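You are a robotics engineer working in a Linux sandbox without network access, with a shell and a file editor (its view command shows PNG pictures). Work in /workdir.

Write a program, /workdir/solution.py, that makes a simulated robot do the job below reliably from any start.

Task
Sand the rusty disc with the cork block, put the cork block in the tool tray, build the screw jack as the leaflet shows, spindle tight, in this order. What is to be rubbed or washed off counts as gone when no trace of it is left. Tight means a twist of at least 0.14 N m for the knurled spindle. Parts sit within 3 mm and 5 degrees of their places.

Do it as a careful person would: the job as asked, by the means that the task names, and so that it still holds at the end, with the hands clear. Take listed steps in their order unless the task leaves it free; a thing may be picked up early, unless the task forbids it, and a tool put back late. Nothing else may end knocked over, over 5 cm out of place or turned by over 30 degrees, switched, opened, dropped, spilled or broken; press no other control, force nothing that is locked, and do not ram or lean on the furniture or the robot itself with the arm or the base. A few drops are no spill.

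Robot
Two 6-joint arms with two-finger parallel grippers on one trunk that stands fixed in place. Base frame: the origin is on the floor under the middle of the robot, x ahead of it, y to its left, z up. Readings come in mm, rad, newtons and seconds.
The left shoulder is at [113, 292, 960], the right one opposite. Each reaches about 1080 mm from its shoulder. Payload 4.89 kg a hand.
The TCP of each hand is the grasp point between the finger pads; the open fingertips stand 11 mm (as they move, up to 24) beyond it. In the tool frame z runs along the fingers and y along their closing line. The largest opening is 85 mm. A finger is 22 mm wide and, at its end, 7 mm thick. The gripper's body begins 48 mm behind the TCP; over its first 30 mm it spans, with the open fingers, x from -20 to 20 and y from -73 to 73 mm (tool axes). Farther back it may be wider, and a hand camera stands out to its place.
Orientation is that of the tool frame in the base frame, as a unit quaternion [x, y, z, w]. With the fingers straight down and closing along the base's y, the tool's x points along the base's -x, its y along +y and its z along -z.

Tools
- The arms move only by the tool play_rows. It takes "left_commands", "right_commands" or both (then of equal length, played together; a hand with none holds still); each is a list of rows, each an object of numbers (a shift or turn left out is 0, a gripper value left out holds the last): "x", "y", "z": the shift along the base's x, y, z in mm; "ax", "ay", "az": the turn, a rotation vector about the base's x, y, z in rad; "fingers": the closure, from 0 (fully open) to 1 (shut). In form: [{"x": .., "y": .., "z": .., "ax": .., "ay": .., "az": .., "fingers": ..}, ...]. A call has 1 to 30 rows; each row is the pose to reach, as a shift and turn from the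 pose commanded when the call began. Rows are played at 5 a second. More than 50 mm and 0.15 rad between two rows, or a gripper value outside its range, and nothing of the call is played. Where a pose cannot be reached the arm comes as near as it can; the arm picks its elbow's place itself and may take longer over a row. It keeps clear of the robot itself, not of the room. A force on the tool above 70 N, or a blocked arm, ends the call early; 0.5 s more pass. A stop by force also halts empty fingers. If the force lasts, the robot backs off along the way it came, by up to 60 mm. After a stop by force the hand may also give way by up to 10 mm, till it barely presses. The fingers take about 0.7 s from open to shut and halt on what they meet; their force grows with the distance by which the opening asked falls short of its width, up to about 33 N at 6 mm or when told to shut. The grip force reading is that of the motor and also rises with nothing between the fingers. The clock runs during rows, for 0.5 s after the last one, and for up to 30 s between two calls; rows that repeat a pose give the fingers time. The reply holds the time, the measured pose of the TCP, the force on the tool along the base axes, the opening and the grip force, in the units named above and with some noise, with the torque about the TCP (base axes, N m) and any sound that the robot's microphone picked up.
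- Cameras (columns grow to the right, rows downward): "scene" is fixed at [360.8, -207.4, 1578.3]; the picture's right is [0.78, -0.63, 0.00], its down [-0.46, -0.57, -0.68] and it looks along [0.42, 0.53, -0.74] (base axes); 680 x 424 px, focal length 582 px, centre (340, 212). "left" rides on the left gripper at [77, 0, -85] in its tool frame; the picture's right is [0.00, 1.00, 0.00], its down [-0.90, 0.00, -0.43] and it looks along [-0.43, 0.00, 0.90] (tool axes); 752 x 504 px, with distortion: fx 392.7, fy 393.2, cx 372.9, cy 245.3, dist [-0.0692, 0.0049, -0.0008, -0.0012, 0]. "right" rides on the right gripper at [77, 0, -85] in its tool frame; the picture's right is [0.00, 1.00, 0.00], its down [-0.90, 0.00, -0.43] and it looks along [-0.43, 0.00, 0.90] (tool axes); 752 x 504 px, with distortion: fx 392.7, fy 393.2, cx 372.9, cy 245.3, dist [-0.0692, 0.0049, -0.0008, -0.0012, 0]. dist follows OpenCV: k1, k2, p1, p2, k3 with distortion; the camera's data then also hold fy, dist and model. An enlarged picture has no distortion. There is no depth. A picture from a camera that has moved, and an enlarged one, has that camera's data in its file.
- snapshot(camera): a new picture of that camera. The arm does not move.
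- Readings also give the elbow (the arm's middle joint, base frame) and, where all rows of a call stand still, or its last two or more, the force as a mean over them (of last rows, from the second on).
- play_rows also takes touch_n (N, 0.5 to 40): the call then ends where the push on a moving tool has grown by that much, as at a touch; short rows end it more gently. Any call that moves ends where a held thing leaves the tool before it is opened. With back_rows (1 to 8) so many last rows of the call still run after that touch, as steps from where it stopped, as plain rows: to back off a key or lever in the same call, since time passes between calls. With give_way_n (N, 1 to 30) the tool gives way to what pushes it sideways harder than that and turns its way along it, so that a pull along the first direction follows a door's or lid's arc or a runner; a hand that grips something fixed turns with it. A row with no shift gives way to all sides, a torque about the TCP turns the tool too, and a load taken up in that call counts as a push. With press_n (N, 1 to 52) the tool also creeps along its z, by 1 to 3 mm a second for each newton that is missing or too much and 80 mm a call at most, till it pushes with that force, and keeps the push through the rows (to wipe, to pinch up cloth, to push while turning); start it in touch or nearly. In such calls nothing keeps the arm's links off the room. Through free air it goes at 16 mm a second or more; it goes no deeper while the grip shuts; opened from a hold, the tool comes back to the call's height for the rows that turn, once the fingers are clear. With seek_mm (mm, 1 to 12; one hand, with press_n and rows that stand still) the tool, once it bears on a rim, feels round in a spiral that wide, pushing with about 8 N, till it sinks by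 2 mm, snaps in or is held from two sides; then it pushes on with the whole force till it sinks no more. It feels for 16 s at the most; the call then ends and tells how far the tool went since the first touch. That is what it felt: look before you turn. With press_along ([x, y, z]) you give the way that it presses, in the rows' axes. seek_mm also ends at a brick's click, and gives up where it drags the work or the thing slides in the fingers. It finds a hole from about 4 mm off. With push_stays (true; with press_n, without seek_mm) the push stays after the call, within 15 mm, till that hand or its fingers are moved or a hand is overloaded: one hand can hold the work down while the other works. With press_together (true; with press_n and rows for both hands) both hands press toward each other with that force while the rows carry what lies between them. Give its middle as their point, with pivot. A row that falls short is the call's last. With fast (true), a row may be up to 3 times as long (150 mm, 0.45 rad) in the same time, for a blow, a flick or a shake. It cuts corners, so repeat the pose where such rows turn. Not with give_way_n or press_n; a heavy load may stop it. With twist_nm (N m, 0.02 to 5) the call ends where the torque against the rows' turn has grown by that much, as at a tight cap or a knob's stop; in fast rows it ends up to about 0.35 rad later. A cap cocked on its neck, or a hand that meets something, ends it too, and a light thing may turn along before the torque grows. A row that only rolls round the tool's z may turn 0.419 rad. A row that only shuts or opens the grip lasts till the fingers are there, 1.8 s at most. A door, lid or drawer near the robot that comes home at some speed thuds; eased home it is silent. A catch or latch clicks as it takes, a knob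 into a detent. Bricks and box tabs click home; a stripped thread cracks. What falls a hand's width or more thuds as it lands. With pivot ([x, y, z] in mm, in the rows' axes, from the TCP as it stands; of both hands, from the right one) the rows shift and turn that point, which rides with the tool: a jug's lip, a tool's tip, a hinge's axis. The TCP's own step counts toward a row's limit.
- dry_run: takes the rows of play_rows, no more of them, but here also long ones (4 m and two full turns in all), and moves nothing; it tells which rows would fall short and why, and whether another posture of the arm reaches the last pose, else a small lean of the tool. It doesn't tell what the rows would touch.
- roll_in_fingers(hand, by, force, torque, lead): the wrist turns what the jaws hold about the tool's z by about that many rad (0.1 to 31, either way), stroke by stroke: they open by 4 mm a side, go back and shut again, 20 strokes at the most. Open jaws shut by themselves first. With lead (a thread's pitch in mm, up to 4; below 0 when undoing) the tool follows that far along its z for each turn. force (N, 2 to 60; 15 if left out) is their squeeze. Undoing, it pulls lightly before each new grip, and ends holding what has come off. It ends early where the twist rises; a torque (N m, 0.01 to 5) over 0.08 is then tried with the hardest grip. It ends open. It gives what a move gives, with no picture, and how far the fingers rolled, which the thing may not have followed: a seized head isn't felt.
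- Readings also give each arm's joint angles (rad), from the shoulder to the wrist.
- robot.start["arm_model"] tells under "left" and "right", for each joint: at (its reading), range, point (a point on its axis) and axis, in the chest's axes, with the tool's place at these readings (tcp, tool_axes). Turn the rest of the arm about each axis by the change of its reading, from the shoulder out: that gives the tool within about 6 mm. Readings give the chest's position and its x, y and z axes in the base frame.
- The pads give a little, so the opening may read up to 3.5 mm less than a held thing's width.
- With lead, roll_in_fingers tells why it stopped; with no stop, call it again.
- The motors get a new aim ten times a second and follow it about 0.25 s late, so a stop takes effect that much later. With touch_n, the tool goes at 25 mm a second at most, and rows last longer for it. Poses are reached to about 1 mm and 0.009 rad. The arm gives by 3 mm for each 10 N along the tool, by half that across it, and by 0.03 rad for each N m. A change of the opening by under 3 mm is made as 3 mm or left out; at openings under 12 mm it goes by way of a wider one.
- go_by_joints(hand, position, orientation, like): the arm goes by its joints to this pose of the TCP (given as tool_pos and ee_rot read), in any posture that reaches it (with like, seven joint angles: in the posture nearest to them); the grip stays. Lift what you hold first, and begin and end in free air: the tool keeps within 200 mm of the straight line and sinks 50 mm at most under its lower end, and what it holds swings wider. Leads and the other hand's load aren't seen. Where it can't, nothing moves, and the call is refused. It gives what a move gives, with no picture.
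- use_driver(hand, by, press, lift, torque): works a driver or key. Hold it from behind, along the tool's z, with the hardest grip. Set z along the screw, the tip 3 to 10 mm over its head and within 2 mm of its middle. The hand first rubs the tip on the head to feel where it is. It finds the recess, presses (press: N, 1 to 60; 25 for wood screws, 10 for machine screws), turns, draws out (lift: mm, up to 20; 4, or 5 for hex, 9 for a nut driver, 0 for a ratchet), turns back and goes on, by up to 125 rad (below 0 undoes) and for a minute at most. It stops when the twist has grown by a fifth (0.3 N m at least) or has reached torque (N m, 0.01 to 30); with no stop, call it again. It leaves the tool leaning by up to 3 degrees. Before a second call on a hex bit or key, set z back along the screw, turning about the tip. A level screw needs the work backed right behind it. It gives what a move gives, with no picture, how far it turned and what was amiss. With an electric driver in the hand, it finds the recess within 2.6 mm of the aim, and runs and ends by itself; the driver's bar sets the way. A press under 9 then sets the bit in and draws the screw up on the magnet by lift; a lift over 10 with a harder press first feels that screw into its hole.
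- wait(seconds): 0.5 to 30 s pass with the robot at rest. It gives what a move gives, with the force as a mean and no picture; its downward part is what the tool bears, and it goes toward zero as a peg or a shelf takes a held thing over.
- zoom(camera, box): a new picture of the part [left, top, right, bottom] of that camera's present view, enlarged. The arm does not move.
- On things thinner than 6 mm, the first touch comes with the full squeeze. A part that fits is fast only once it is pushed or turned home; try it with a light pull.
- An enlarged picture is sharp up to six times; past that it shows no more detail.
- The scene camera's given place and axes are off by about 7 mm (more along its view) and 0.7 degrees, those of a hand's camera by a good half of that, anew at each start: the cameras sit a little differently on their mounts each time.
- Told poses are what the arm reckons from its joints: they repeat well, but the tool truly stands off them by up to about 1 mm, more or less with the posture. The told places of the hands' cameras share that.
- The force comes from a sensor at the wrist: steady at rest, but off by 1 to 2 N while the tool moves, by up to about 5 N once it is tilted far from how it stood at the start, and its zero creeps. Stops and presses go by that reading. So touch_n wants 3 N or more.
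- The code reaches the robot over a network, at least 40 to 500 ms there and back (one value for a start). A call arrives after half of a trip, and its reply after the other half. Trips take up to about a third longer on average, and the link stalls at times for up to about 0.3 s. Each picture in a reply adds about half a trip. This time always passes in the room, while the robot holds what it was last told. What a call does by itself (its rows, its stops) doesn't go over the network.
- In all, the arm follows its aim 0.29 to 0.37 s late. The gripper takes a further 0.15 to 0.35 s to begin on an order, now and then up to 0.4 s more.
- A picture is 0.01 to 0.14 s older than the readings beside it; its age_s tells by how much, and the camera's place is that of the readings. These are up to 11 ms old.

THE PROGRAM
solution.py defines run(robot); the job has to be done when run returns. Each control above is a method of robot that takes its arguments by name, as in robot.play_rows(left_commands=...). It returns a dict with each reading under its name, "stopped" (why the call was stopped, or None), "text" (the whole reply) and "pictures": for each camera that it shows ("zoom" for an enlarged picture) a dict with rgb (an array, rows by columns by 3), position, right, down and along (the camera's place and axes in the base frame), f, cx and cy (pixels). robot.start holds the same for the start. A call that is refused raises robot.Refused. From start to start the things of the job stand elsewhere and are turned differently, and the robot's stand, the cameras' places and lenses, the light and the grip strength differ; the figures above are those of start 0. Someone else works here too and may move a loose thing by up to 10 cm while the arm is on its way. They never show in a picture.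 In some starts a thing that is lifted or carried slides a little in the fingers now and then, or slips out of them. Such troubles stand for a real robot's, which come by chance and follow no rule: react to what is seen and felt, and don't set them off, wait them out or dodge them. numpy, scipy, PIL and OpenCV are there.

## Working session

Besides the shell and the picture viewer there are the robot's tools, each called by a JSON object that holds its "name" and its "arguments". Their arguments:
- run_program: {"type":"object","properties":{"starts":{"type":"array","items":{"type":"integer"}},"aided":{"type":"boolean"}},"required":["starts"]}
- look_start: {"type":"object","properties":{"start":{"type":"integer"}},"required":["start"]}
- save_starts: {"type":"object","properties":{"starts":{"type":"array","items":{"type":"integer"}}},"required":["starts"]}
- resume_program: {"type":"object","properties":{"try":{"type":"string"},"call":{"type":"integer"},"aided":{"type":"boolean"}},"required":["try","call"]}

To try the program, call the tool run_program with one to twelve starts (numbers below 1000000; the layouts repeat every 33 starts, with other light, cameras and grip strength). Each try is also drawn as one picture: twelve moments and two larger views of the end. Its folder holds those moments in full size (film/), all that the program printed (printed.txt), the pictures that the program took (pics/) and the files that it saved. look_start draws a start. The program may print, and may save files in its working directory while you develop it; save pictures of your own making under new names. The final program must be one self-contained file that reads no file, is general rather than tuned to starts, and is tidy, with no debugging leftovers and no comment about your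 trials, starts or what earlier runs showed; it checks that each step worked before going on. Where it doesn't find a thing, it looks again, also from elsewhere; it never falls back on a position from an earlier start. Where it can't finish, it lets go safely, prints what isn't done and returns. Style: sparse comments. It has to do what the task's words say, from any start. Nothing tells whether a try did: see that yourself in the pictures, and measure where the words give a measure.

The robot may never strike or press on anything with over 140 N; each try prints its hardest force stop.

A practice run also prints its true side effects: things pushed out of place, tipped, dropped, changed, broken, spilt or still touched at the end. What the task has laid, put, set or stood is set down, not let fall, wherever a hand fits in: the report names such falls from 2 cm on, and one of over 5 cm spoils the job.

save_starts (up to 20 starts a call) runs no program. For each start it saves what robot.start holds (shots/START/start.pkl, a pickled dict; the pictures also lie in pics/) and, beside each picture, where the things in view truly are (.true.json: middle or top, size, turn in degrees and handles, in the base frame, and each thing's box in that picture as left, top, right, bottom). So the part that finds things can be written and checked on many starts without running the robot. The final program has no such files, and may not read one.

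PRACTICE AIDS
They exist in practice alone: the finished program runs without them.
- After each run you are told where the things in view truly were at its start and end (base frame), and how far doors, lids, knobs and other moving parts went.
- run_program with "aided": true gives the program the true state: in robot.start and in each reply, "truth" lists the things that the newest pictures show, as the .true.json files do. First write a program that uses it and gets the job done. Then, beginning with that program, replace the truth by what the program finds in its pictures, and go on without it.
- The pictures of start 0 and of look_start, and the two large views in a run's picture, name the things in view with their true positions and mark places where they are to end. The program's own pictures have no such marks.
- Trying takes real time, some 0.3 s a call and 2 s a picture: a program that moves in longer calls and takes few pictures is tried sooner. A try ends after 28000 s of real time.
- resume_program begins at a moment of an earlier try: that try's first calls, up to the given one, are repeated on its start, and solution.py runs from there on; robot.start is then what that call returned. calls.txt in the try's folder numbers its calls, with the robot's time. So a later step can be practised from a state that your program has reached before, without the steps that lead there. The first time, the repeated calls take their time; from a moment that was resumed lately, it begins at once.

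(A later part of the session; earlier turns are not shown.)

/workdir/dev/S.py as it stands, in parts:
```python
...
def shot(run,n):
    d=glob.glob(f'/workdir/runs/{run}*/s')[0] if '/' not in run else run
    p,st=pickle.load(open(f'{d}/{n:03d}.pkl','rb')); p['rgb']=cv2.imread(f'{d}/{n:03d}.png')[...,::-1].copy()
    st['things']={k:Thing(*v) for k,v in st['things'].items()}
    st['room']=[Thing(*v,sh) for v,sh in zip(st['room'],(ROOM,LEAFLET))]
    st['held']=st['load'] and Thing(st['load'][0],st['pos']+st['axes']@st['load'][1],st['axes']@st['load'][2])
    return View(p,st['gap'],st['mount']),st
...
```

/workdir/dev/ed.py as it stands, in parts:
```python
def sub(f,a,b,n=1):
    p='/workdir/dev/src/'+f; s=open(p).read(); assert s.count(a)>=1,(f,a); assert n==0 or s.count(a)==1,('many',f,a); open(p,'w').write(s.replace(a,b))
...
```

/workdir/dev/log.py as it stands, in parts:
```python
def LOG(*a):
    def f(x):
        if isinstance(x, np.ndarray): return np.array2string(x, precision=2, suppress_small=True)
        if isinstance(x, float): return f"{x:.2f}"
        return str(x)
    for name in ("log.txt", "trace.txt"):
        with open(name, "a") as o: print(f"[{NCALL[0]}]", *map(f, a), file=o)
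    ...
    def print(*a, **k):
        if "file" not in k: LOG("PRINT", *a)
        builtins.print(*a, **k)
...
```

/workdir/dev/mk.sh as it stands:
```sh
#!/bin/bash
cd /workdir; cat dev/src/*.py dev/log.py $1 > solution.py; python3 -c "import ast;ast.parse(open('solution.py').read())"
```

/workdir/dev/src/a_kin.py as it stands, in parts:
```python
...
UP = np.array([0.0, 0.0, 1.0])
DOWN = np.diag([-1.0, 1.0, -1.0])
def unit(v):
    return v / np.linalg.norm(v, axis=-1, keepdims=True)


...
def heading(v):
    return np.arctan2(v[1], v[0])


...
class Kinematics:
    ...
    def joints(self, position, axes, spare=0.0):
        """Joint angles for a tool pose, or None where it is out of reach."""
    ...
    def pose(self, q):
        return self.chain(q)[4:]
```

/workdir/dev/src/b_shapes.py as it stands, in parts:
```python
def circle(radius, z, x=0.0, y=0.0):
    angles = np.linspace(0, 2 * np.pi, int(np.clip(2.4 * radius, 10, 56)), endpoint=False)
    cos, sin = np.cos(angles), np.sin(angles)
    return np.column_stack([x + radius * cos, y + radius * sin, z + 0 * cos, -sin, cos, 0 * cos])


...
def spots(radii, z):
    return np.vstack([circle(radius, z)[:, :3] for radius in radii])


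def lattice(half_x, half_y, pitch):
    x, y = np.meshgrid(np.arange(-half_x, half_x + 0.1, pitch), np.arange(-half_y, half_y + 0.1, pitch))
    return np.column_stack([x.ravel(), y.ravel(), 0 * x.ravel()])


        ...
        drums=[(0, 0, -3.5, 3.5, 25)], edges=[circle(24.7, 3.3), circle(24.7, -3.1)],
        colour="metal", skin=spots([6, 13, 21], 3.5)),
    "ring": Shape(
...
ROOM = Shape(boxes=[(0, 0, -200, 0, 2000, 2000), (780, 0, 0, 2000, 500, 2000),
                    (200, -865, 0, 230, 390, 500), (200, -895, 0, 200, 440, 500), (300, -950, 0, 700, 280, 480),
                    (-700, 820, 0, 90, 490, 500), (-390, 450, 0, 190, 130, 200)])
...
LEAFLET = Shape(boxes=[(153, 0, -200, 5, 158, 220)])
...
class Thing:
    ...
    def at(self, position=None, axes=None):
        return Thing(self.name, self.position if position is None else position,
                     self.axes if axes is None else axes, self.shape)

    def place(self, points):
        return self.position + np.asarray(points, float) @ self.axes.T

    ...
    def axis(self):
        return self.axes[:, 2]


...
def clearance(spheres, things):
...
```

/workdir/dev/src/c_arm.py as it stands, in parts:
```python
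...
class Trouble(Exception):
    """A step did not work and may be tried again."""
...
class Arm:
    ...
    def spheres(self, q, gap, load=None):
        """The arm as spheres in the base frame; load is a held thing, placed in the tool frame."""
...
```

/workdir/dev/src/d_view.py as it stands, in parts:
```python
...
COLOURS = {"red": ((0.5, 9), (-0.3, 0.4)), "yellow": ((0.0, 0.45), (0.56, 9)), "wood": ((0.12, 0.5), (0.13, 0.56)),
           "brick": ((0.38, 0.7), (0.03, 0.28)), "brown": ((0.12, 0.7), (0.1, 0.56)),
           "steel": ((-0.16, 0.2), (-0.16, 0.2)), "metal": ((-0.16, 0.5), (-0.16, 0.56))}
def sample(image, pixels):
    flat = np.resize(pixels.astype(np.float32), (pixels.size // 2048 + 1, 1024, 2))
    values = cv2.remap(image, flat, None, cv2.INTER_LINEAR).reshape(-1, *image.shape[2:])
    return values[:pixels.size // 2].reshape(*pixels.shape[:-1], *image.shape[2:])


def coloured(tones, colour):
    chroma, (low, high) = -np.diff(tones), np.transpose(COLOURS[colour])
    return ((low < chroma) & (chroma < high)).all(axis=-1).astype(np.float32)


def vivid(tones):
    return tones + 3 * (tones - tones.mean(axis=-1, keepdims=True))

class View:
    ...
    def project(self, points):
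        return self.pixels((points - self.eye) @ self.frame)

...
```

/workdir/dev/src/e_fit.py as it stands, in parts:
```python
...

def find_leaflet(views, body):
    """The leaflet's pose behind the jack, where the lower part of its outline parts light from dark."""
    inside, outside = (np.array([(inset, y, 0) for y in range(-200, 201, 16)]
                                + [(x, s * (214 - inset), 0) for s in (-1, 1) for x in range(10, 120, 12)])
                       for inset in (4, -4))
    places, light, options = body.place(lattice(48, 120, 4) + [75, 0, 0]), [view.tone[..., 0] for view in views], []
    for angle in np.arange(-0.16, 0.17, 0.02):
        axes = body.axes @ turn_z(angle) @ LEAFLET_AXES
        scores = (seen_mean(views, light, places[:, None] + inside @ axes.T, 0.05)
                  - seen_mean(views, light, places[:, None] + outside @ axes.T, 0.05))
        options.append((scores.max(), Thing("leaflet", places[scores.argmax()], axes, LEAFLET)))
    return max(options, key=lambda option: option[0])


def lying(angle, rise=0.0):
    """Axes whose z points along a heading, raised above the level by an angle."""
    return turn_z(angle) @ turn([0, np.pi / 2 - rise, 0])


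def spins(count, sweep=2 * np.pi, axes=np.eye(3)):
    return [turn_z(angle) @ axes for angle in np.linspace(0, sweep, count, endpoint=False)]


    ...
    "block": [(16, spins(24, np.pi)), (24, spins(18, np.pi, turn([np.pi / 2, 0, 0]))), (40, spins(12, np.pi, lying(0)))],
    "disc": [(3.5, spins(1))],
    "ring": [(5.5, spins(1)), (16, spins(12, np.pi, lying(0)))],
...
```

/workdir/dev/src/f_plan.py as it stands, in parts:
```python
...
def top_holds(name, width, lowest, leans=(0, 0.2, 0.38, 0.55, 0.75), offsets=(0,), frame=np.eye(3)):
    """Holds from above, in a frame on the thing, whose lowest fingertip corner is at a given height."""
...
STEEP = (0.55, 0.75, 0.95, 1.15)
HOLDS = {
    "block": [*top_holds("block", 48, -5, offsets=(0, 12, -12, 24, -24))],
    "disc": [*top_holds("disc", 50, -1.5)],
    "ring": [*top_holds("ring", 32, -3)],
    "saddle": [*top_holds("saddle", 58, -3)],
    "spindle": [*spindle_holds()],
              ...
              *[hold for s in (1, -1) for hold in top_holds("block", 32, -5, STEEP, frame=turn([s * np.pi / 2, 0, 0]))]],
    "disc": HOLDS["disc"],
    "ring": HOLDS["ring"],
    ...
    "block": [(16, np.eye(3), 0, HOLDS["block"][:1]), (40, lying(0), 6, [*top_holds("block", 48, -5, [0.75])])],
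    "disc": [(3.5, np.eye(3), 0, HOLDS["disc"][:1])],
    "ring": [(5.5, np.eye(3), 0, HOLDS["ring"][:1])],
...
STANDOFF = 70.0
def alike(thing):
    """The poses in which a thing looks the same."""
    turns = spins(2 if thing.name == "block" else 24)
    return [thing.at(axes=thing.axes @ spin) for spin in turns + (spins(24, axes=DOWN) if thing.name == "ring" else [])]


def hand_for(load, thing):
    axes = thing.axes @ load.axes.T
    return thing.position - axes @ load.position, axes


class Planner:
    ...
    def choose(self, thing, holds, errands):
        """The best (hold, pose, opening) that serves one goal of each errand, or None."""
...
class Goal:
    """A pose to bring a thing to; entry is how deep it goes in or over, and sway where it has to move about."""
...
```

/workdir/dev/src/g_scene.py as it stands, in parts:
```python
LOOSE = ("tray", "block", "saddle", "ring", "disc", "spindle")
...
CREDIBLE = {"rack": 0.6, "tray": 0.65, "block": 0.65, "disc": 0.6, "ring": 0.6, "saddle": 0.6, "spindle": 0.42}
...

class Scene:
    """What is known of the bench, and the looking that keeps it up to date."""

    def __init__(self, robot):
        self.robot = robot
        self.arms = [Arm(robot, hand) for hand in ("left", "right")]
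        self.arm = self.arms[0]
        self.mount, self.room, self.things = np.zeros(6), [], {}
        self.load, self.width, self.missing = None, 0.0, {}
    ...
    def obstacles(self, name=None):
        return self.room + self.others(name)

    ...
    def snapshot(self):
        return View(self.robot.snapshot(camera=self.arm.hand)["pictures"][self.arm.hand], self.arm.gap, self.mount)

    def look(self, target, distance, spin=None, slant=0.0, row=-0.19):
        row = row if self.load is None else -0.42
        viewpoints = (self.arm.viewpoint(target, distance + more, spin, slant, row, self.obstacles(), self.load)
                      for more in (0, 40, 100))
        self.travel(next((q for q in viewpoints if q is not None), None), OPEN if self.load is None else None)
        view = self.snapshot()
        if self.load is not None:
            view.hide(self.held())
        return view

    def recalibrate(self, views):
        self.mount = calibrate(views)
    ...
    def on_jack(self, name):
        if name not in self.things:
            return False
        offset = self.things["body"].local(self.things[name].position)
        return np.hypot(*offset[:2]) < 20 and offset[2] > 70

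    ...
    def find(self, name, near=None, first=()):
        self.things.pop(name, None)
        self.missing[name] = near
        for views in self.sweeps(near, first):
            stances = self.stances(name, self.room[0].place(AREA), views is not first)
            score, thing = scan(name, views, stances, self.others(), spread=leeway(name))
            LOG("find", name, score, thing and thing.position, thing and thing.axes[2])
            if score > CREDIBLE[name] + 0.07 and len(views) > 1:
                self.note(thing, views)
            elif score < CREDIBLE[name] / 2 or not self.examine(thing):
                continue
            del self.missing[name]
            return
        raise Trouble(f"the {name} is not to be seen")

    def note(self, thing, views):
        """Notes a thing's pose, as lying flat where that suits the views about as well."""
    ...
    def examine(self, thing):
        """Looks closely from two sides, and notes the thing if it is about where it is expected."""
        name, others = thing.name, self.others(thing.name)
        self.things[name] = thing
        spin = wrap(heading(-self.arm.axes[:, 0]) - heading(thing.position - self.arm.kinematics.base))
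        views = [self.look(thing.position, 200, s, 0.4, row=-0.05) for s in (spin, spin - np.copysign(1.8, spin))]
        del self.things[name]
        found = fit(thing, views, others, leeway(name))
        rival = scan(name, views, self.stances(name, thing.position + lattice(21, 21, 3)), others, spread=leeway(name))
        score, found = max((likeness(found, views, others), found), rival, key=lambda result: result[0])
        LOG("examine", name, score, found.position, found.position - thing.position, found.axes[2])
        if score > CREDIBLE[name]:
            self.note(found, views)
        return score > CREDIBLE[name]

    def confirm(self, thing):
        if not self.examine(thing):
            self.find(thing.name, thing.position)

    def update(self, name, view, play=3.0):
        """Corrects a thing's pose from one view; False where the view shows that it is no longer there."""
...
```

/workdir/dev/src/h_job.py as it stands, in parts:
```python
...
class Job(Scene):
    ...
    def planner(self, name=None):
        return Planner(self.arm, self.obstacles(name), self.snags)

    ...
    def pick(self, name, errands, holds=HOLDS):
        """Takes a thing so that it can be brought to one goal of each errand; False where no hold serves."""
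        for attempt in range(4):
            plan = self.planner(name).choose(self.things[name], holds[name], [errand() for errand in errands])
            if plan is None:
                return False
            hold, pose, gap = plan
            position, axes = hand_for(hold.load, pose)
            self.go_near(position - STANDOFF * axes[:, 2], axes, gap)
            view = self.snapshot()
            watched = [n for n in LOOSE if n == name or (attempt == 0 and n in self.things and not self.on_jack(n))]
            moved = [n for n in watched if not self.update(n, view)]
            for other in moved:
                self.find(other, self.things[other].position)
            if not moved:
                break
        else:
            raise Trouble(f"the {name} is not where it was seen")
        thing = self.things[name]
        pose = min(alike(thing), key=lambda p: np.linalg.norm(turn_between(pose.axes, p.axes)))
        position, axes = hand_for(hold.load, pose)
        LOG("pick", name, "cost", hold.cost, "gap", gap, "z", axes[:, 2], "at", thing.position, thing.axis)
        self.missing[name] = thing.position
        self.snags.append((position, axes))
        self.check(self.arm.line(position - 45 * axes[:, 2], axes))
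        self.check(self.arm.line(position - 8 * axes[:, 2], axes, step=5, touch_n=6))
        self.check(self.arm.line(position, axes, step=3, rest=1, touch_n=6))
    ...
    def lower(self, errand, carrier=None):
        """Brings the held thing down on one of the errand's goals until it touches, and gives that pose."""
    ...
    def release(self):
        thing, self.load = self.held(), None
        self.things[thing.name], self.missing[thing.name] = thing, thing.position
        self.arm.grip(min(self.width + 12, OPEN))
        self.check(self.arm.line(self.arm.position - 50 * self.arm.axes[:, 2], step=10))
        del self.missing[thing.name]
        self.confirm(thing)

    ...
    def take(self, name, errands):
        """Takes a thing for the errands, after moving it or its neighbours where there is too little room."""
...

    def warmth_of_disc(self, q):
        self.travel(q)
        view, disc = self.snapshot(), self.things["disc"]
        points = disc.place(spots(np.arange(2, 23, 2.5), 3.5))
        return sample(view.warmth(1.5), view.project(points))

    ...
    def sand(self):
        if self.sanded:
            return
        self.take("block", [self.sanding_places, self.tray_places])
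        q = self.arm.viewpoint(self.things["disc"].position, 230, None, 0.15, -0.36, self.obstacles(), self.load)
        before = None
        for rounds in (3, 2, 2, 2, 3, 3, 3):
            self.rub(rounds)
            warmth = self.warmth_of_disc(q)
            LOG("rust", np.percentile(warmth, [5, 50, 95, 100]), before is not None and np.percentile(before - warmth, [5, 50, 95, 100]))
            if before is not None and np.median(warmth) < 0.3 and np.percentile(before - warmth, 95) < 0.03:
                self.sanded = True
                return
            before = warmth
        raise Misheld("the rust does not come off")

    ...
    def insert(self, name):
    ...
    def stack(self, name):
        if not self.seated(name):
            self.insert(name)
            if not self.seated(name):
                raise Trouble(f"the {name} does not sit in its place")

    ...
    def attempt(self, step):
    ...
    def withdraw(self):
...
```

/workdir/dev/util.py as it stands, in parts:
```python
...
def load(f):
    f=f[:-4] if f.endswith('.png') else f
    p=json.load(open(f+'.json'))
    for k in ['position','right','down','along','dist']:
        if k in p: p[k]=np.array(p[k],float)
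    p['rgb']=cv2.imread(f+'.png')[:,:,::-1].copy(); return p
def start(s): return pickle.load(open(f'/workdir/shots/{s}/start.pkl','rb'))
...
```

```bash
cd /workdir/dev && cat ed.py && ls ../shots | tr '\n' ' ' && python3 - <<'E'
from ed import *
sub('d_view.py','''    chroma, (low, high) = -np.diff(tones), np.transpose(COLOURS[colour])
    return ((low < chroma) & (chroma < high)).all(axis=-1).astype(np.float32)
''','''    chroma, (low, high) = -np.diff(tones), np.transpose(COLOURS[colour])
    mask = ((low < chroma) & (chroma < high)).all(axis=-1)
    if colour == "yellow":  # brass that glares is overexposed and pale
        mask |= (tones[..., 1] > np.log(250)) & (chroma[..., 1] > 0.1)
    return mask.astype(np.float32)
''')
sub('b_shapes.py','skin=spots([6, 13, 21], 3.5)','skin=spots([6, 13, 21], 0)')
sub('e_fit.py','''    "disc": [(3.5, spins(1))],''','''    "disc": [(3.5, spins(1)), (25, spins(18, np.pi, lying(0)))],''')
sub('e_fit.py','''def find_leaflet(''','''def shows_groove(disc, view):
    """Whether the disc's face at its z has the fine round groove, which only its top has."""
    rim, middles = unit(circle(24, 0)[:, :3]), lattice(1.5, 1.5, 0.3)[:, None] + 3.5 * UP
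    inner, groove, outer = (sample(view.tone[..., 1], view.project(disc.place(middles + radius * rim)))
                            for radius in (18.5, 19.5, 20.5))
    sectors = ((inner + outer) / 2 - groove).reshape(len(middles), 8, -1).mean(axis=2)
    return np.median(sectors, axis=1).max() > 0.006


def find_leaflet(''')
sub('f_plan.py','''    "disc": HOLDS["disc"],''','''    "disc": [*HOLDS["disc"], *top_holds("disc", 50, -1.5, STEEP, frame=DOWN)],''')
sub('f_plan.py','''    "disc": [(3.5, np.eye(3), 0, HOLDS["disc"][:1])],''','''    "disc": [(3.5, np.eye(3), 0, HOLDS["disc"][:1]), (25, lying(0), 6, HOLDS["disc"][-2:])],''')
sub('g_scene.py','''class Scene:''','''def facing(thing, direction):
    return thing if thing.axis @ direction > 0 else thing.at(axes=thing.axes @ DOWN)


class Scene:''')
sub('g_scene.py','''and len(views) > 1:''','''and len(views) > 1 and name != "disc":''')
sub('g_scene.py','''        if score > CREDIBLE[name]:
            self.note(found, views)
        return score > CREDIBLE[name]
''','''        if score <= CREDIBLE[name]:
            return False
        self.note(found, views)
        if name == "disc":
            disc, top = facing(self.things[name], UP), thing.axis
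            if disc.axis[2] > 0.7:
                top = UP if any(shows_groove(disc, view) for view in views) else -UP
            self.things[name] = facing(disc, top)
            LOG("face", self.things[name].axis)
        return True
''')
sub('h_job.py','''        for attempt in range(4):
            plan =''','''        watched = [n for n in LOOSE if n == name or (n in self.things and not self.on_jack(n))]
        for _ in range(4):
            plan =''')
sub('h_job.py','''            watched = [n for n in LOOSE if n == name or (attempt == 0 and n in self.things and not self.on_jack(n))]
            moved = [n for n in watched if not self.update(n, view)]
            for other in moved:
                self.find(other, self.things[other].position)
            if not moved:
                break
''','''            moved = [n for n in watched if not self.update(n, view)]
            if not moved:
                break
            for other in moved:
                self.find(other, self.things[other].position)
            stayed = name in moved and np.linalg.norm(self.things[name].position - pose.position) < 3
            watched = [] if stayed else [name]
''')
sub('h_job.py','''        view, disc = self.snapshot(), self.things["disc"]
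        points = disc.place(''','''        view = self.snapshot()
        if not self.update("disc", view, 1.0):
            self.confirm(self.things["disc"])
            if not self.bedded():
                raise Trouble("the disc has left its holder")
        points = self.things["disc"].place(''')
sub('h_job.py','''    def warmth_of_disc(''','''    def bed(self):
        holder = self.things["holder"]
        return Thing("disc", holder.place(23.5 * UP), holder.axes)

    def bedded(self):
        disc = self.things.get("disc")
        return disc is not None and np.linalg.norm(disc.position - self.bed().position) < 3.5 and disc.axis[2] > 0.99

    def warmth_of_disc(''')
sub('h_job.py','''        self.take("block", [self.sanding_places, self.tray_places])
''','''        if not self.bedded():
            places = [Goal(pose, 4.0) for pose in alike(self.bed())]
            self.take("disc", [lambda: places])
            self.lower(lambda: places)
            self.release()
        self.take("block", [self.sanding_places, self.tray_places])
        if not self.bedded():
            raise Trouble("the disc does not lie in its holder")
''')
E
cat > res.py <<'E'


def _resume(robot, runname, n, start):
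    import pickle
    st0 = pickle.load(open(f"/workdir/shots/{start}/start.pkl", "rb"))
    for k in ("arm_model",):
        if k not in robot.start: robot.start[k] = st0[k]
    p, st = pickle.load(open(f"/workdir/runs/{runname}/s/{n:03d}.pkl", "rb"))
    job = Job(robot)
    job.arm = job.arms[st["hand"] == "right"]
    job.mount, job.width = st["mount"], st["width"]
    job.things = {k: Thing(*v) for k, v in st["things"].items()}
    job.room = [Thing(*v, sh) for v, sh in zip(st["room"], (ROOM, LEAFLET))]
    job.load = st["load"] and Thing(*st["load"])
    return job
E
grep -n -A3 -B3 "slipped" ../runs/019_start12/trace.txt | cut -c1-200; sed -n '190,198p' ../runs/019_start12/calls.txt | cut -c1-150
```

```text
def sub(f,a,b,n=1):
    p='/workdir/dev/src/'+f; s=open(p).read(); assert s.count(a)>=1,(f,a); assert n==0 or s.count(a)==1,('many',f,a); open(p,'w').write(s.replace(a,b))
def between(f,a,b,new):
    p='/workdir/dev/src/'+f; s=open(p).read(); i=s.index(a); j=s.index(b,i) if b else len(s); open(p,'w').write(s[:i]+new+s[j:])
0 1 10 11 12 13 14 15 16 17 18 19 2 20 21 22 23 24 25 26 27 28 29 3 30 31 32 33 34 35 4 5 6 7 8 9 274-[193] snapshot {'camera': 'left'} cpu 52 
275-[193] inhand disc 0.75 [0.05 0.35 0.36] [-0.57  0.02 -0.19] -1.61
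276-[194] play_rows {'left_commands': 8} cpu 52 494.5 [803.7, 301.3, 964.6] [0.2, -1.1, -0.5] [0.19, 0.04, -0.01] 0.0 ['heard: thud', 'stopped in row 6 (left hand): the held thing left the tool; the c
277:[194] PRINT Trying again: the disc slipped out of the fingers
278-[195] play_rows {'left_commands': 4} cpu 52 496.5 [803.8, 301.2, 964.6] [0.2, -0.9, -0.3] [0.17, 0.04, -0.02] 20.0 
279-[196] play_rows {'left_commands': 10} cpu 53 499.3 [830.5, 306.1, 981.0] [0.8, -0.3, 0.1] [0.04, 0.13, -0.02] 85.1 
280-[197] snapshot {'camera': 'left'} cpu 53 
190 488.2 s play_rows
191 490.2 s play_rows
192 492.0 s play_rows
193 492.0 s snapshot
194 494.5 s play_rows
195 496.5 s play_rows
196 499.3 s play_rows
197 499.4 s snapshot
198 502.1 s play_rows
```

```bash
cd /workdir && cat dev/res.py > dev/x.py && cat >> dev/x.py <<'E'
def _run(robot):
    job = _resume(robot, "019_start12", 193, 12)
    job.sanded = job.tight = True
    print(job.attempt(lambda: job.stack("disc")), job.attempt(job.review))
    job.withdraw()
E
dev/mk.sh dev/x.py
```

```text
(no output)
```

{"name": "resume_program", "arguments": {"try": "019_start12", "call": 194}}

```text
start 12: the program ran to its end; ended at 693 s after 111 calls; force stops 9, the hardest at 116 N; side effects: none; picture: runs/020_start12/film.png
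truly, at the start (base frame, mm): cork block middle [666.0, 400.0, 756.0], turned -2.0 degrees; rusty disc middle [805.0, 175.0, 763.0], turned 0.0 degrees; tool tray top [746.0, 80.0, 744.0], turned -90.0 degrees; thrust ring middle [725.0, 480.0, 773.0], turned -90.0 degrees; jack saddle middle [624.0, 514.0, 754.0], turned 53.0 degrees; knurled spindle middle [739.0, 541.0, 760.0], turned 138.0 degrees; vice screw bar middle [430.0, 585.0, 846.0], turned to 0.0 degrees (shut 0.0, open 200.0); vice jaw middle [430.0, 660.0, 870.0], slid to 0.0 (shut 0.0, open 80.0); tool tray middle [746.0, 80.0, 747.0], turned -90.0 degrees; top tool cabinet drawer middle [769.0, -400.0, 872.0], slid to 0.0 (shut 0.0, open 375.0)
truly, at the end (base frame, mm): cork block middle [745.0, 80.0, 760.0], turned -179.0 degrees; rusty disc middle [683.0, 231.0, 765.0], turned 151.0 degrees; tool tray top [746.0, 80.0, 744.0], turned -90.0 degrees; thrust ring middle [820.0, 310.0, 838.0], turned -122.0 degrees; jack saddle middle [820.0, 310.0, 857.0], turned 52.0 degrees; knurled spindle middle [820.0, 310.0, 826.0], turned -121.0 degrees; jack leaflet middle [983.0, 293.0, 873.0], turned -89.0 degrees; tool tray middle [746.0, 80.0, 747.0], turned -90.0 degrees; top tool cabinet drawer middle [769.0, -400.0, 872.0], slid to 0.0 (shut 0.0, open 375.0)
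truly, parts that move: vice screw bar turns from 0 (shut) to 200 (open) degrees: 0 at the start, 0 to 0 on the way, 0 at the end; vice jaw slides from 0 (shut) to 80 (open) mm: 0 at the start, 0 to 0 on the way, 0 at the end; top tool cabinet drawer slides from 0 (shut) to 375 (open) mm: 0 at the start, 0 to 0 on the way, 0 at the end
Trying again: the disc slipped out of the fingers
Trying again: there is no free way for the arm
Trying again: there is no free way for the arm
Trying again: there is no free way for the arm
Trying again: there is no free way for the arm
Trying again: there is no free way for the arm
Trying again: there is no free way for the arm
Trying again: there is no free way for the arm
Trying again: there is no free way for the arm
Trying again: there is no free way for the arm
Trying again: there is no free way for the arm
Trying again: there is no free way for the arm
Trying again: there is no free way for the arm
Trying again: there is no free way for the arm
Trying again: there is no free way for the arm
Trying again: there is no free way for the arm
False False
```

```bash
cd /workdir && cut -c1-330 runs/020_start12/trace.txt | head -90
```

```text
[0] PRINT Trying again: the disc slipped out of the fingers
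[1] play_rows {'left_commands': 4} cpu 0 496.7 [803.8, 301.1, 964.6] [0.3, -0.9, -0.4] [0.17, 0.06, -0.01] 20.0 
[2] play_rows {'left_commands': 10} cpu 0 499.5 [830.1, 305.9, 981.1] [0.8, -0.6, -0.3] [0.09, 0.15, -0.05] 85.1 
[3] snapshot {'camera': 'left'} cpu 0 
[3] find disc 0.96 [795.24 236.12 743.7 ] [ 0. -0.  1.]
[4] play_rows {'left_commands': 7} cpu 1 502.6 [837.9, 220.0, 841.9] [0.5, -0.2, 0.6] [0.05, 0.07, -0.03] 85.1 
[5] snapshot {'camera': 'left'} cpu 1 
[6] play_rows {'left_commands': 19} cpu 1 507.4 [795.8, 236.4, 843.1] [0.1, -0.2, 0.2] [0.04, 0.04, -0.01] 85.1 
[7] snapshot {'camera': 'left'} cpu 1 
[7] examine disc 0.90 [795.26 238.2  747.38] [0.02 2.08 3.69] [-0.01  0.03  1.  ]
[7] face [-0.  0. -1.]
[8] play_rows {'left_commands': 12} cpu 5 514.3 [803.1, 214.0, 849.4] [1.2, 0.2, -0.8] [0.04, 0.21, 0.05] 66.2 
[9] play_rows {'left_commands': 12} cpu 5 517.4 [809.0, 185.7, 819.5] [1.5, 0.5, -1.4] [0.1, 0.22, 0.16] 66.2 
[10] snapshot {'camera': 'left'} cpu 5 
[10] update disc 0.92 [ 0.06 -0.51  0.  ]
[10] pick disc cost 3.00 gap 66 z [-0.18  0.66 -0.73] at [795.3  237.67 747.63] [-0.  0. -1.]
[11] play_rows {'left_commands': 1} cpu 5 518.6 [805.3, 201.4, 802.5] [1.5, -0.2, -1.7] [0.21, 0.21, 0.13] 66.2 
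[12] play_rows {'left_commands': 8, 'touch_n': 6} cpu 5 521.0 [798.5, 225.7, 774.6] [2.4, 1.0, -0.9] [0.01, 0.28, 0.25] 66.2 
[13] play_rows {'left_commands': 4, 'touch_n': 6} cpu 5 522.5 [797.1, 230.6, 768.9] [2.3, -0.1, -1.8] [0.2, 0.3, 0.21] 66.2 
[14] play_rows {'left_commands': 2} cpu 5 523.7 [797.0, 230.4, 768.9] [2.4, -0.2, -1.6] [0.2, 0.31, 0.22] 66.2 
[15] play_rows {'left_commands': 2} cpu 5 524.8 [797.7, 231.3, 768.9] [2.0, 0.2, -1.6] [0.16, 0.28, 0.2] 66.2 
[16] play_rows {'left_commands': 2} cpu 5 526.0 [796.3, 231.0, 768.9] [2.1, 0.2, -2.4] [0.24, 0.3, 0.21] 66.2 
[17] play_rows {'left_commands': 4} cpu 5 527.9 [796.3, 230.9, 769.0] [1.8, 0.1, -2.3] [0.26, 0.26, 0.21] 50.0 
[18] play_rows {'left_commands': 5} cpu 5 529.7 [797.5, 231.5, 808.4] [1.5, 0.8, -2.9] [0.1, 0.21, 0.14] 49.6 
[19] snapshot {'camera': 'left'} cpu 5 
[19] inhand disc 0.76 [0.05 0.2  0.12] [0.38 0.02 0.06] -0.53
[20] play_rows {'left_commands': 19} cpu 8 537.5 [695.6, 248.6, 799.4] [-0.1, 0.0, 1.7] [0.27, -0.13, -0.05] 49.6 
[21] snapshot {'camera': 'left'} cpu 8 
[21] inhand disc 0.74 [0.44 0.91 0.17] [-0.27  0.17  2.45] 0.78
[21] lower disc shift [0. 0. 0.] z [-0.37 -0.63 -0.68]
[22] play_rows {'left_commands': 6, 'touch_n': 6} cpu 9 540.3 [695.2, 248.3, 777.5] [0.0, 0.2, 1.7] [0.25, -0.12, -0.04] 49.6 
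[23] play_rows {'left_commands': 2} cpu 9 541.4 [696.7, 248.4, 775.9] [-0.2, 0.0, 1.8] [0.28, -0.16, -0.02] 49.6 
[24] play_rows {'left_commands': 2} cpu 9 542.6 [695.4, 248.0, 776.7] [-0.1, -0.1, 1.5] [0.26, -0.13, -0.06] 49.6 
[25] play_rows {'left_commands': 2} cpu 9 543.7 [696.1, 249.2, 777.7] [-0.2, -0.4, 1.3] [0.27, -0.13, -0.08] 49.6 
[26] play_rows {'left_commands': 10, 'touch_n': 5} cpu 9 545.7 [695.9, 249.4, 772.7] [0.1, 0.5, 2.3] [0.11, -0.08, -0.03] 49.6 ["stopped in row 7 (left hand): the force on the tool changed by as much as was asked; the commanded pose now lies on the row's line, as far along as the tool got"]
[26] touch [0.22 0.76 0.98] [0.1 0.5 2.3]
[27] play_rows {'left_commands': 4} cpu 9 547.7 [695.9, 249.4, 772.7] [0.1, 0.5, 2.0] [0.12, -0.06, -0.06] 61.4 
[28] play_rows {'left_commands': 6} cpu 9 549.7 [709.8, 278.8, 803.9] [-7.8, -5.5, -3.0] [0.44, -0.12, -0.41] 60.7 
[28] PRINT Trying again: there is no free way for the arm
[29] play_rows {'left_commands': 5} cpu 9 551.4 [704.5, 288.9, 810.2] [-3.5, -1.6, -2.3] [0.13, 0.1, -0.26] 60.7 ['stopped in row 5 (left hand): the force on the tool passed its limit at 80 N (the readings are from after the stop); the commanded pose is now the measured one']
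[29] PRINT Trying again: there is no free way for the arm
[30] play_rows {'left_commands': 5} cpu 9 553.4 [701.7, 297.2, 817.5] [-1.9, -2.8, -0.9] [0.26, 0.1, -0.4] 54.0 ['stopped in row 5 (left hand): the force on the tool passed its limit at 77 N (the readings are from after the stop); the commanded pose is now the measured one']
[30] PRINT Trying again: there is no free way for the arm
[31] play_rows {'left_commands': 5} cpu 9 555.3 [700.8, 305.5, 824.1] [-3.3, -2.7, -0.2] [0.18, -0.05, -0.37] 46.6 ['stopped in row 5 (left hand): the force on the tool passed its limit at 80 N (the readings are from after the stop); the commanded pose is now the measured one']
[31] PRINT Trying again: there is no free way for the arm
[32] play_rows {'left_commands': 5} cpu 9 557.1 [701.2, 311.5, 830.8] [-2.0, -2.7, -0.6] [0.17, 0.1, -0.47] 40.0 ['stopped in row 5 (left hand): the force on the tool passed its limit at 81 N (the readings are from after the stop); the commanded pose is now the measured one']
[32] PRINT Trying again: there is no free way for the arm
[33] play_rows {'left_commands': 5} cpu 9 558.9 [701.2, 318.7, 837.0] [-4.3, -0.2, 0.5] [0.11, -0.07, -0.24] 33.3 ['stopped in row 5 (left hand): the force on the tool passed its limit at 87 N (the readings are from after the stop); the commanded pose is now the measured one']
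[33] PRINT Trying again: there is no free way for the arm
[34] play_rows {'left_commands': 5} cpu 9 560.8 [701.6, 324.4, 841.8] [-5.1, 1.3, 1.5] [0.02, -0.16, -0.13] 26.6 ['stopped in row 5 (left hand): the force on the tool passed its limit at 95 N (the readings are from after the stop); the commanded pose is now the measured one']
[34] PRINT Trying again: there is no free way for the arm
[35] play_rows {'left_commands': 5} cpu 10 562.7 [702.5, 330.5, 846.5] [-2.1, 0.5, 1.5] [0.01, -0.09, -0.14] 21.1 ['stopped in row 5 (left hand): the force on the tool passed its limit at 95 N (the readings are from after the stop); the commanded pose is now the measured one']
[35] PRINT Trying again: there is no free way for the arm
[36] play_rows {'left_commands': 5} cpu 10 564.3 [703.8, 335.7, 853.2] [-2.5, 0.7, 3.2] [0.01, -0.19, -0.2] 15.2 ['stopped in row 5 (left hand): the force on the tool passed its limit at 105 N (the readings are from after the stop); the commanded pose is now the measured one']
[36] PRINT Trying again: there is no free way for the arm
[37] play_rows {'left_commands': 5} cpu 10 565.8 [706.2, 340.1, 858.5] [-6.7, 1.6, -1.7] [0.12, 0.25, -0.2] 5.5 ['stopped in row 4 (left hand): the force on the tool passed its limit at 116 N (the readings are from after the stop); the commanded pose is now the measured one']
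[38] play_rows {'left_commands': 12} cpu 10 569.1 [748.4, 80.4, 838.4] [-0.1, -0.4, 0.5] [0.07, -0.01, 0.01] 85.1 
[39] snapshot {'camera': 'left'} cpu 10 
[40] play_rows {'left_commands': 17} cpu 10 573.5 [746.5, 80.1, 838.9] [0.1, -0.6, 0.0] [0.09, 0.02, 0.01] 85.1 
[41] snapshot {'camera': 'left'} cpu 10 
[41] examine tray 0.98 [746.43  79.73 739.96] [-0.16 -0.19 -0.01] [-0.  0.  1.]
[42] play_rows {'left_commands': 2} cpu 11 575.8 [744.2, 79.9, 859.8] [0.4, 0.2, -0.1] [-0.02, 0.06, -0.01] 85.1 
[43] snapshot {'camera': 'left'} cpu 11 
[44] play_rows {'left_commands': 15} cpu 11 579.7 [745.2, 80.4, 860.3] [-0.1, -0.1, -0.3] [0.05, 0.01, -0.01] 85.1 
[45] snapshot {'camera': 'left'} cpu 11 
[45] examine block 0.96 [745.33  80.05 760.12] [ 0.53 -0.17  0.06] [ 0.01 -0.01  1.  ]
[46] play_rows {'left_commands': 5} cpu 12 582.4 [709.9, 223.1, 861.8] [0.4, -0.2, -0.5] [0.05, 0.09, -0.04] 85.1 
[47] snapshot {'camera': 'left'} cpu 12 
[48] play_rows {'left_commands': 14} cpu 12 586.1 [685.5, 230.7, 865.5] [0.6, -0.1, -0.2] [0.05, 0.09, -0.01] 85.1 
[49] snapshot {'camera': 'left'} cpu 12 
[49] examine disc 0.78 [683.29 231.42 764.88] [-2.05  0.61 -1.06] [-1.    0.01  0.02]
[49] face [-0.49 -0.87  0.02]
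[49] stowed? [ 1.12 -0.42  4.27] [41.33 24.78  0.27]
[49] PRINT Trying again: there is no free way for the arm
[50] play_rows {'left_commands': 5} cpu 13 588.8 [746.5, 79.5, 839.3] [0.2, 0.6, 0.2] [-0.05, 0.03, -0.01] 85.1 
[51] snapshot {'camera': 'left'} cpu 13 
[52] play_rows {'left_commands': 15} cpu 13 592.7 [746.4, 79.6, 839.6] [-0.3, 0.0, 0.1] [0.01, -0.03, 0.0] 85.1 
[53] snapshot {'camera': 'left'} cpu 13 
[53] examine tray 0.98 [746.4   79.8  739.94] [-0.04  0.07 -0.01] [0. 0. 1.]
[54] play_rows {'left_commands': 2} cpu 14 595.0 [745.2, 80.5, 859.6] [0.4, -0.1, -0.6] [0.04, 0.06, -0.03] 85.1 
[55] snapshot {'camera': 'left'} cpu 14 
[56] play_rows {'left_commands': 15} cpu 14 598.9 [744.9, 80.0, 859.7] [-0.4, 0.1, -0.4] [0.01, -0.04, -0.01] 85.1 
[57] snapshot {'camera': 'left'} cpu 14 
[57] examine block 0.96 [745.29  79.78 759.75] [-0.04 -0.36 -0.47] [ 0.01 -0.    1.  ]
[58] play_rows {'left_commands': 5} cpu 15 601.6 [684.0, 231.1, 865.0] [-0.5, -0.7, -0.1] [0.12, -0.08, 0.0] 85.1 
[59] snapshot {'camera': 'left'} cpu 15 
[60] play_rows {'left_commands': 19} cpu 15 606.3 [683.8, 231.6, 864.5] [-0.2, -0.2, -0.2] [0.05, -0.02, 0.0] 85.1 
[61] snapshot {'camera': 'left'} cpu 15 
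[61] examine disc 0.78 [683.21 231.51 764.64] [-0.08  0.09 -0.24] [-1.   -0.    0.01]
[61] face [-0.5  -0.87  0.01]
```

View /workdir/runs/020_start12/film.png

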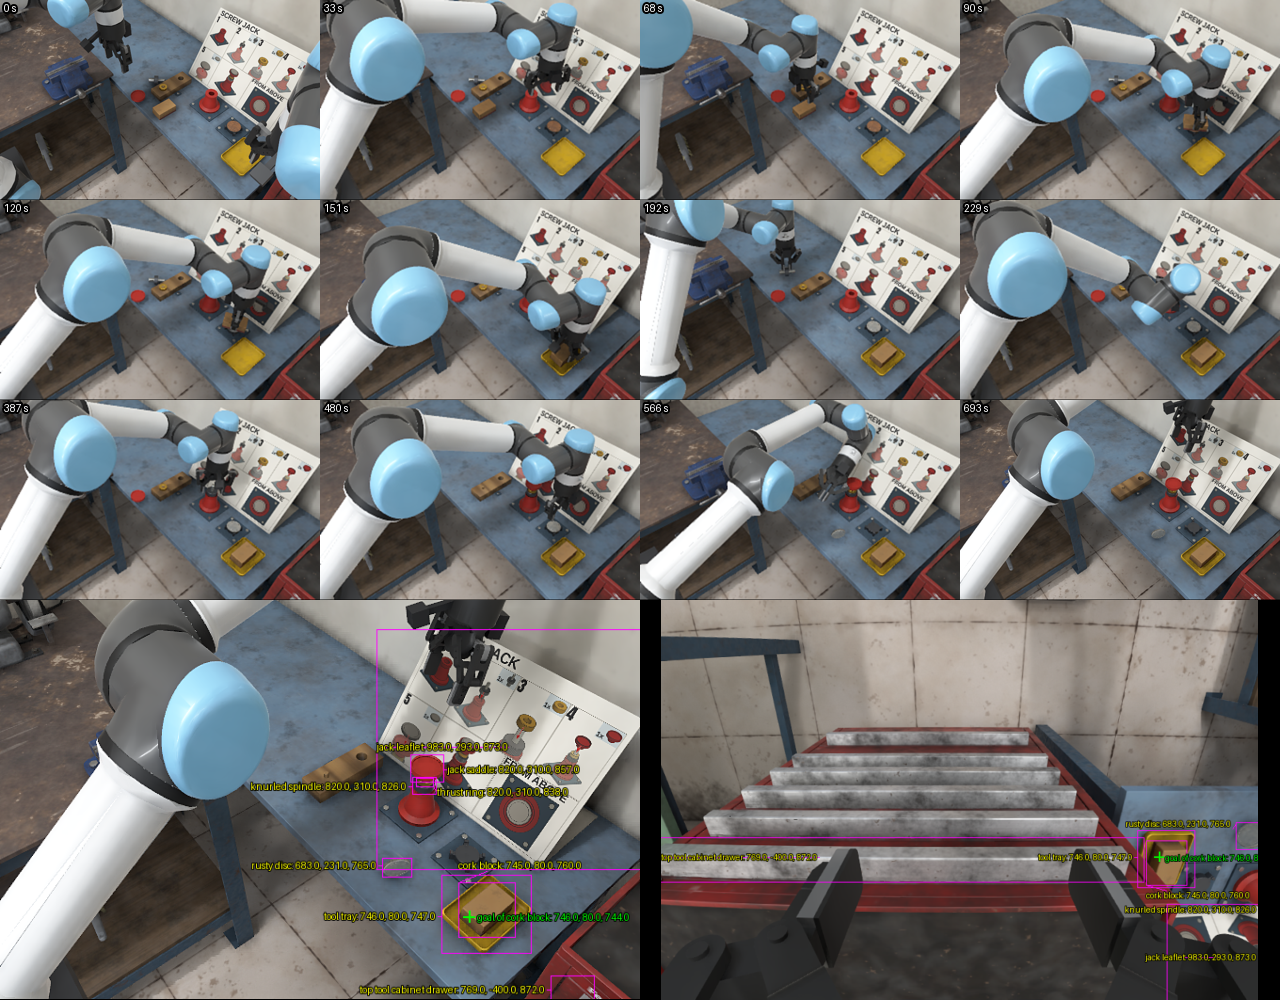

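```bash
cd /workdir && cat > dev/t26.py <<'E'
import sys; sys.path.insert(0,'dev')
from S import *
def mkjob(run,n,start):
    class R: pass
    r=R(); r.start=pickle.load(open(f'shots/{start}/start.pkl','rb'))
    v,st=shot(run,n)
    j=Job(r); j.arm=j.arms[st['hand']=='right']; j.things=st['things']; j.room=st['room']; j.mount=st['mount']
    a=j.arm; a.position,a.axes,a.q,a.gap=st['pos'],st['axes'],st['q'],st['gap']
    return j
if __name__=='__main__':
    j=mkjob('020_start12',61,12)
    j.things['disc']=Thing('disc',[683.2,231.5,764.8],lying(heading([-.5,-.87])))
    seat=j.seat('disc'); goals=[Goal(p,3) for p in alike(seat.at(seat.position+3.2*UP))]
    hold,pose,gap=j.planner('disc').choose(j.things['disc'],HOLDS['disc'],[goals])
    pos,axes=hand_for(hold.load,pose)
    q=j.arm.kinematics.joints(pos-STANDOFF*axes[:,2],axes)
    print(hold.cost,gap,pos,axes,q,j.arm.q)
    for t in j.obstacles(): print(t.name,clearance(j.arm.spheres(q,gap),[t]),clearance(j.arm.spheres(j.arm.q,gap),[t]))
    goal=q; self=j.arm
    for rise in (0.0, 0.04, 0.08, 0.13, 0.2, 0.3):
            lift = np.array([0, -rise, 0, -rise, 0, 0])
            marks = np.array([self.q, self.q + lift, goal + lift, goal])
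            lengths = abs(np.diff(marks, axis=0)) @ [900, 900, 600, 340, 240, 100] + 1e-6
            along = np.r_[0, np.cumsum(lengths)]
            stations = np.linspace(0, along[-1], int(along[-1] / 3) + 2)
            path = np.column_stack([np.interp(stations, along, joint) for joint in marks.T])
            print(rise,[min((round(clearance(self.spheres(q,gap),[t])),t.name[:4]) for t in j.obstacles()) for q in path[::len(path)//14]])
E
python3 dev/t26.py; sed -n '1,25p' dev/t17.py
```

```text
2.2 66 [672.23 212.41 769.32] [[ 0.26  0.87  0.42]
 [ 0.45 -0.5   0.74]
 [ 0.85  0.   -0.52]] [ 0.53  0.81  1.71  2.5   2.59 -1.55] [ 0.09  0.53  1.64  2.17  1.57 -2.04]
room 7.839803648677361 30.0
leaflet 30.0 30.0
body 30.0 30.0
holder 30.0 30.0
rack 30.0 30.0
spindle 30.0 30.0
ring 30.0 30.0
saddle 30.0 30.0
disc 30.0 30.0
tray 30.0 30.0
block 30.0 30.0
0.0 [(30, 'bloc'), (30, 'bloc'), (30, 'bloc'), (30, 'bloc'), (25, 'disc'), (20, 'disc'), (17, 'disc'), (16, 'disc'), (17, 'disc'), (21, 'disc'), (26, 'disc'), (26, 'room'), (20, 'room'), (17, 'room'), (9, 'room')]
0.04 [(30, 'bloc'), (30, 'bloc'), (30, 'bloc'), (30, 'bloc'), (30, 'bloc'), (30, 'bloc'), (30, 'bloc'), (30, 'bloc'), (30, 'bloc'), (30, 'bloc'), (30, 'bloc'), (27, 'room'), (20, 'room'), (17, 'room'), (8, 'room')]
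0.08 [(30, 'bloc'), (30, 'bloc'), (30, 'bloc'), (30, 'bloc'), (30, 'bloc'), (30, 'bloc'), (30, 'bloc'), (30, 'bloc'), (30, 'bloc'), (30, 'bloc'), (30, 'bloc'), (28, 'room'), (23, 'room'), (15, 'room'), (8, 'room')]
0.13 [(30, 'bloc'), (30, 'bloc'), (30, 'bloc'), (30, 'bloc'), (30, 'bloc'), (30, 'bloc'), (30, 'bloc'), (30, 'bloc'), (30, 'bloc'), (30, 'bloc'), (30, 'bloc'), (30, 'bloc'), (30, 'bloc'), (16, 'room'), (8, 'room')]
0.2 [(30, 'bloc'), (30, 'bloc'), (30, 'bloc'), (30, 'bloc'), (30, 'bloc'), (30, 'bloc'), (30, 'bloc'), (30, 'bloc'), (30, 'bloc'), (30, 'bloc'), (30, 'bloc'), (30, 'bloc'), (30, 'bloc'), (20, 'room'), (8, 'room')]
0.3 [(30, 'bloc'), (30, 'bloc'), (30, 'bloc'), (30, 'bloc'), (30, 'bloc'), (30, 'bloc'), (30, 'bloc'), (30, 'bloc'), (30, 'bloc'), (30, 'bloc'), (30, 'bloc'), (30, 'bloc'), (30, 'bloc'), (24, 'room'), (8, 'room')]
from S import *
d='/workdir/runs/016_start13/s'
class R:
    def __init__(s,st): s.start=st
J=Job(R(start(13))); st=shot(d,112)[1]; J.things=st['things']; J.room=st['room']
for name,h0,ax in (('block',16,DOWN),('block',24,turn([np.pi/2,0,0])),('block',40,lying(1)),('saddle',14,DOWN),('saddle',19.7,lying(1,.71)),('saddle',29,lying(2)),('ring',16,lying(1)),('ring',16,lying(4)),('spindle',31,np.eye(3))):
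    old=J.things[name]; J.things[name]=Thing(name,J.room[0].place([-130,-30,h0]),ax); print(name)
    if name!='block': J.things['block']=J.tray_places()[0].pose
    for i in range(4):
        er=[J.tray_places(),J.sanding_places()] if name=='block' else [[Goal(p,SEATS[name][2]) for p in alike(J.seat(name).at(J.seat(name).position+15*UP*(name=='spindle')))]]
        t0=time.time(); p=J.planner(name).choose(J.things[name],HOLDS[name],er)
        if p: print('  direct',p and hand_for(p[0].load,p[1])[1][:,2]); break
        pl=J.free_places(name); p=J.planner(name).choose(J.things[name],SHIFTS[name],[pl])
        if not p: print('  FAIL'); break
        h,pose,gap=p
        c,g=J.planner(name).way_to_put(h.load,h.width,pl,J.arm.q); print('  ',hand_for(h.load,pose)[1][:,2],hand_for(h.load,g.pose)[1][:,2],c,g.pose.position,g.pose.axes[2],time.time()-t0); J.things[name]=g.pose
        if name=='saddle' and abs(g.pose.axis[2]-.36)<.05: J.things[name]=Thing(name,g.pose.position-6*UP,lying(heading(g.pose.axis),.71))
    J.things[name]=old
```

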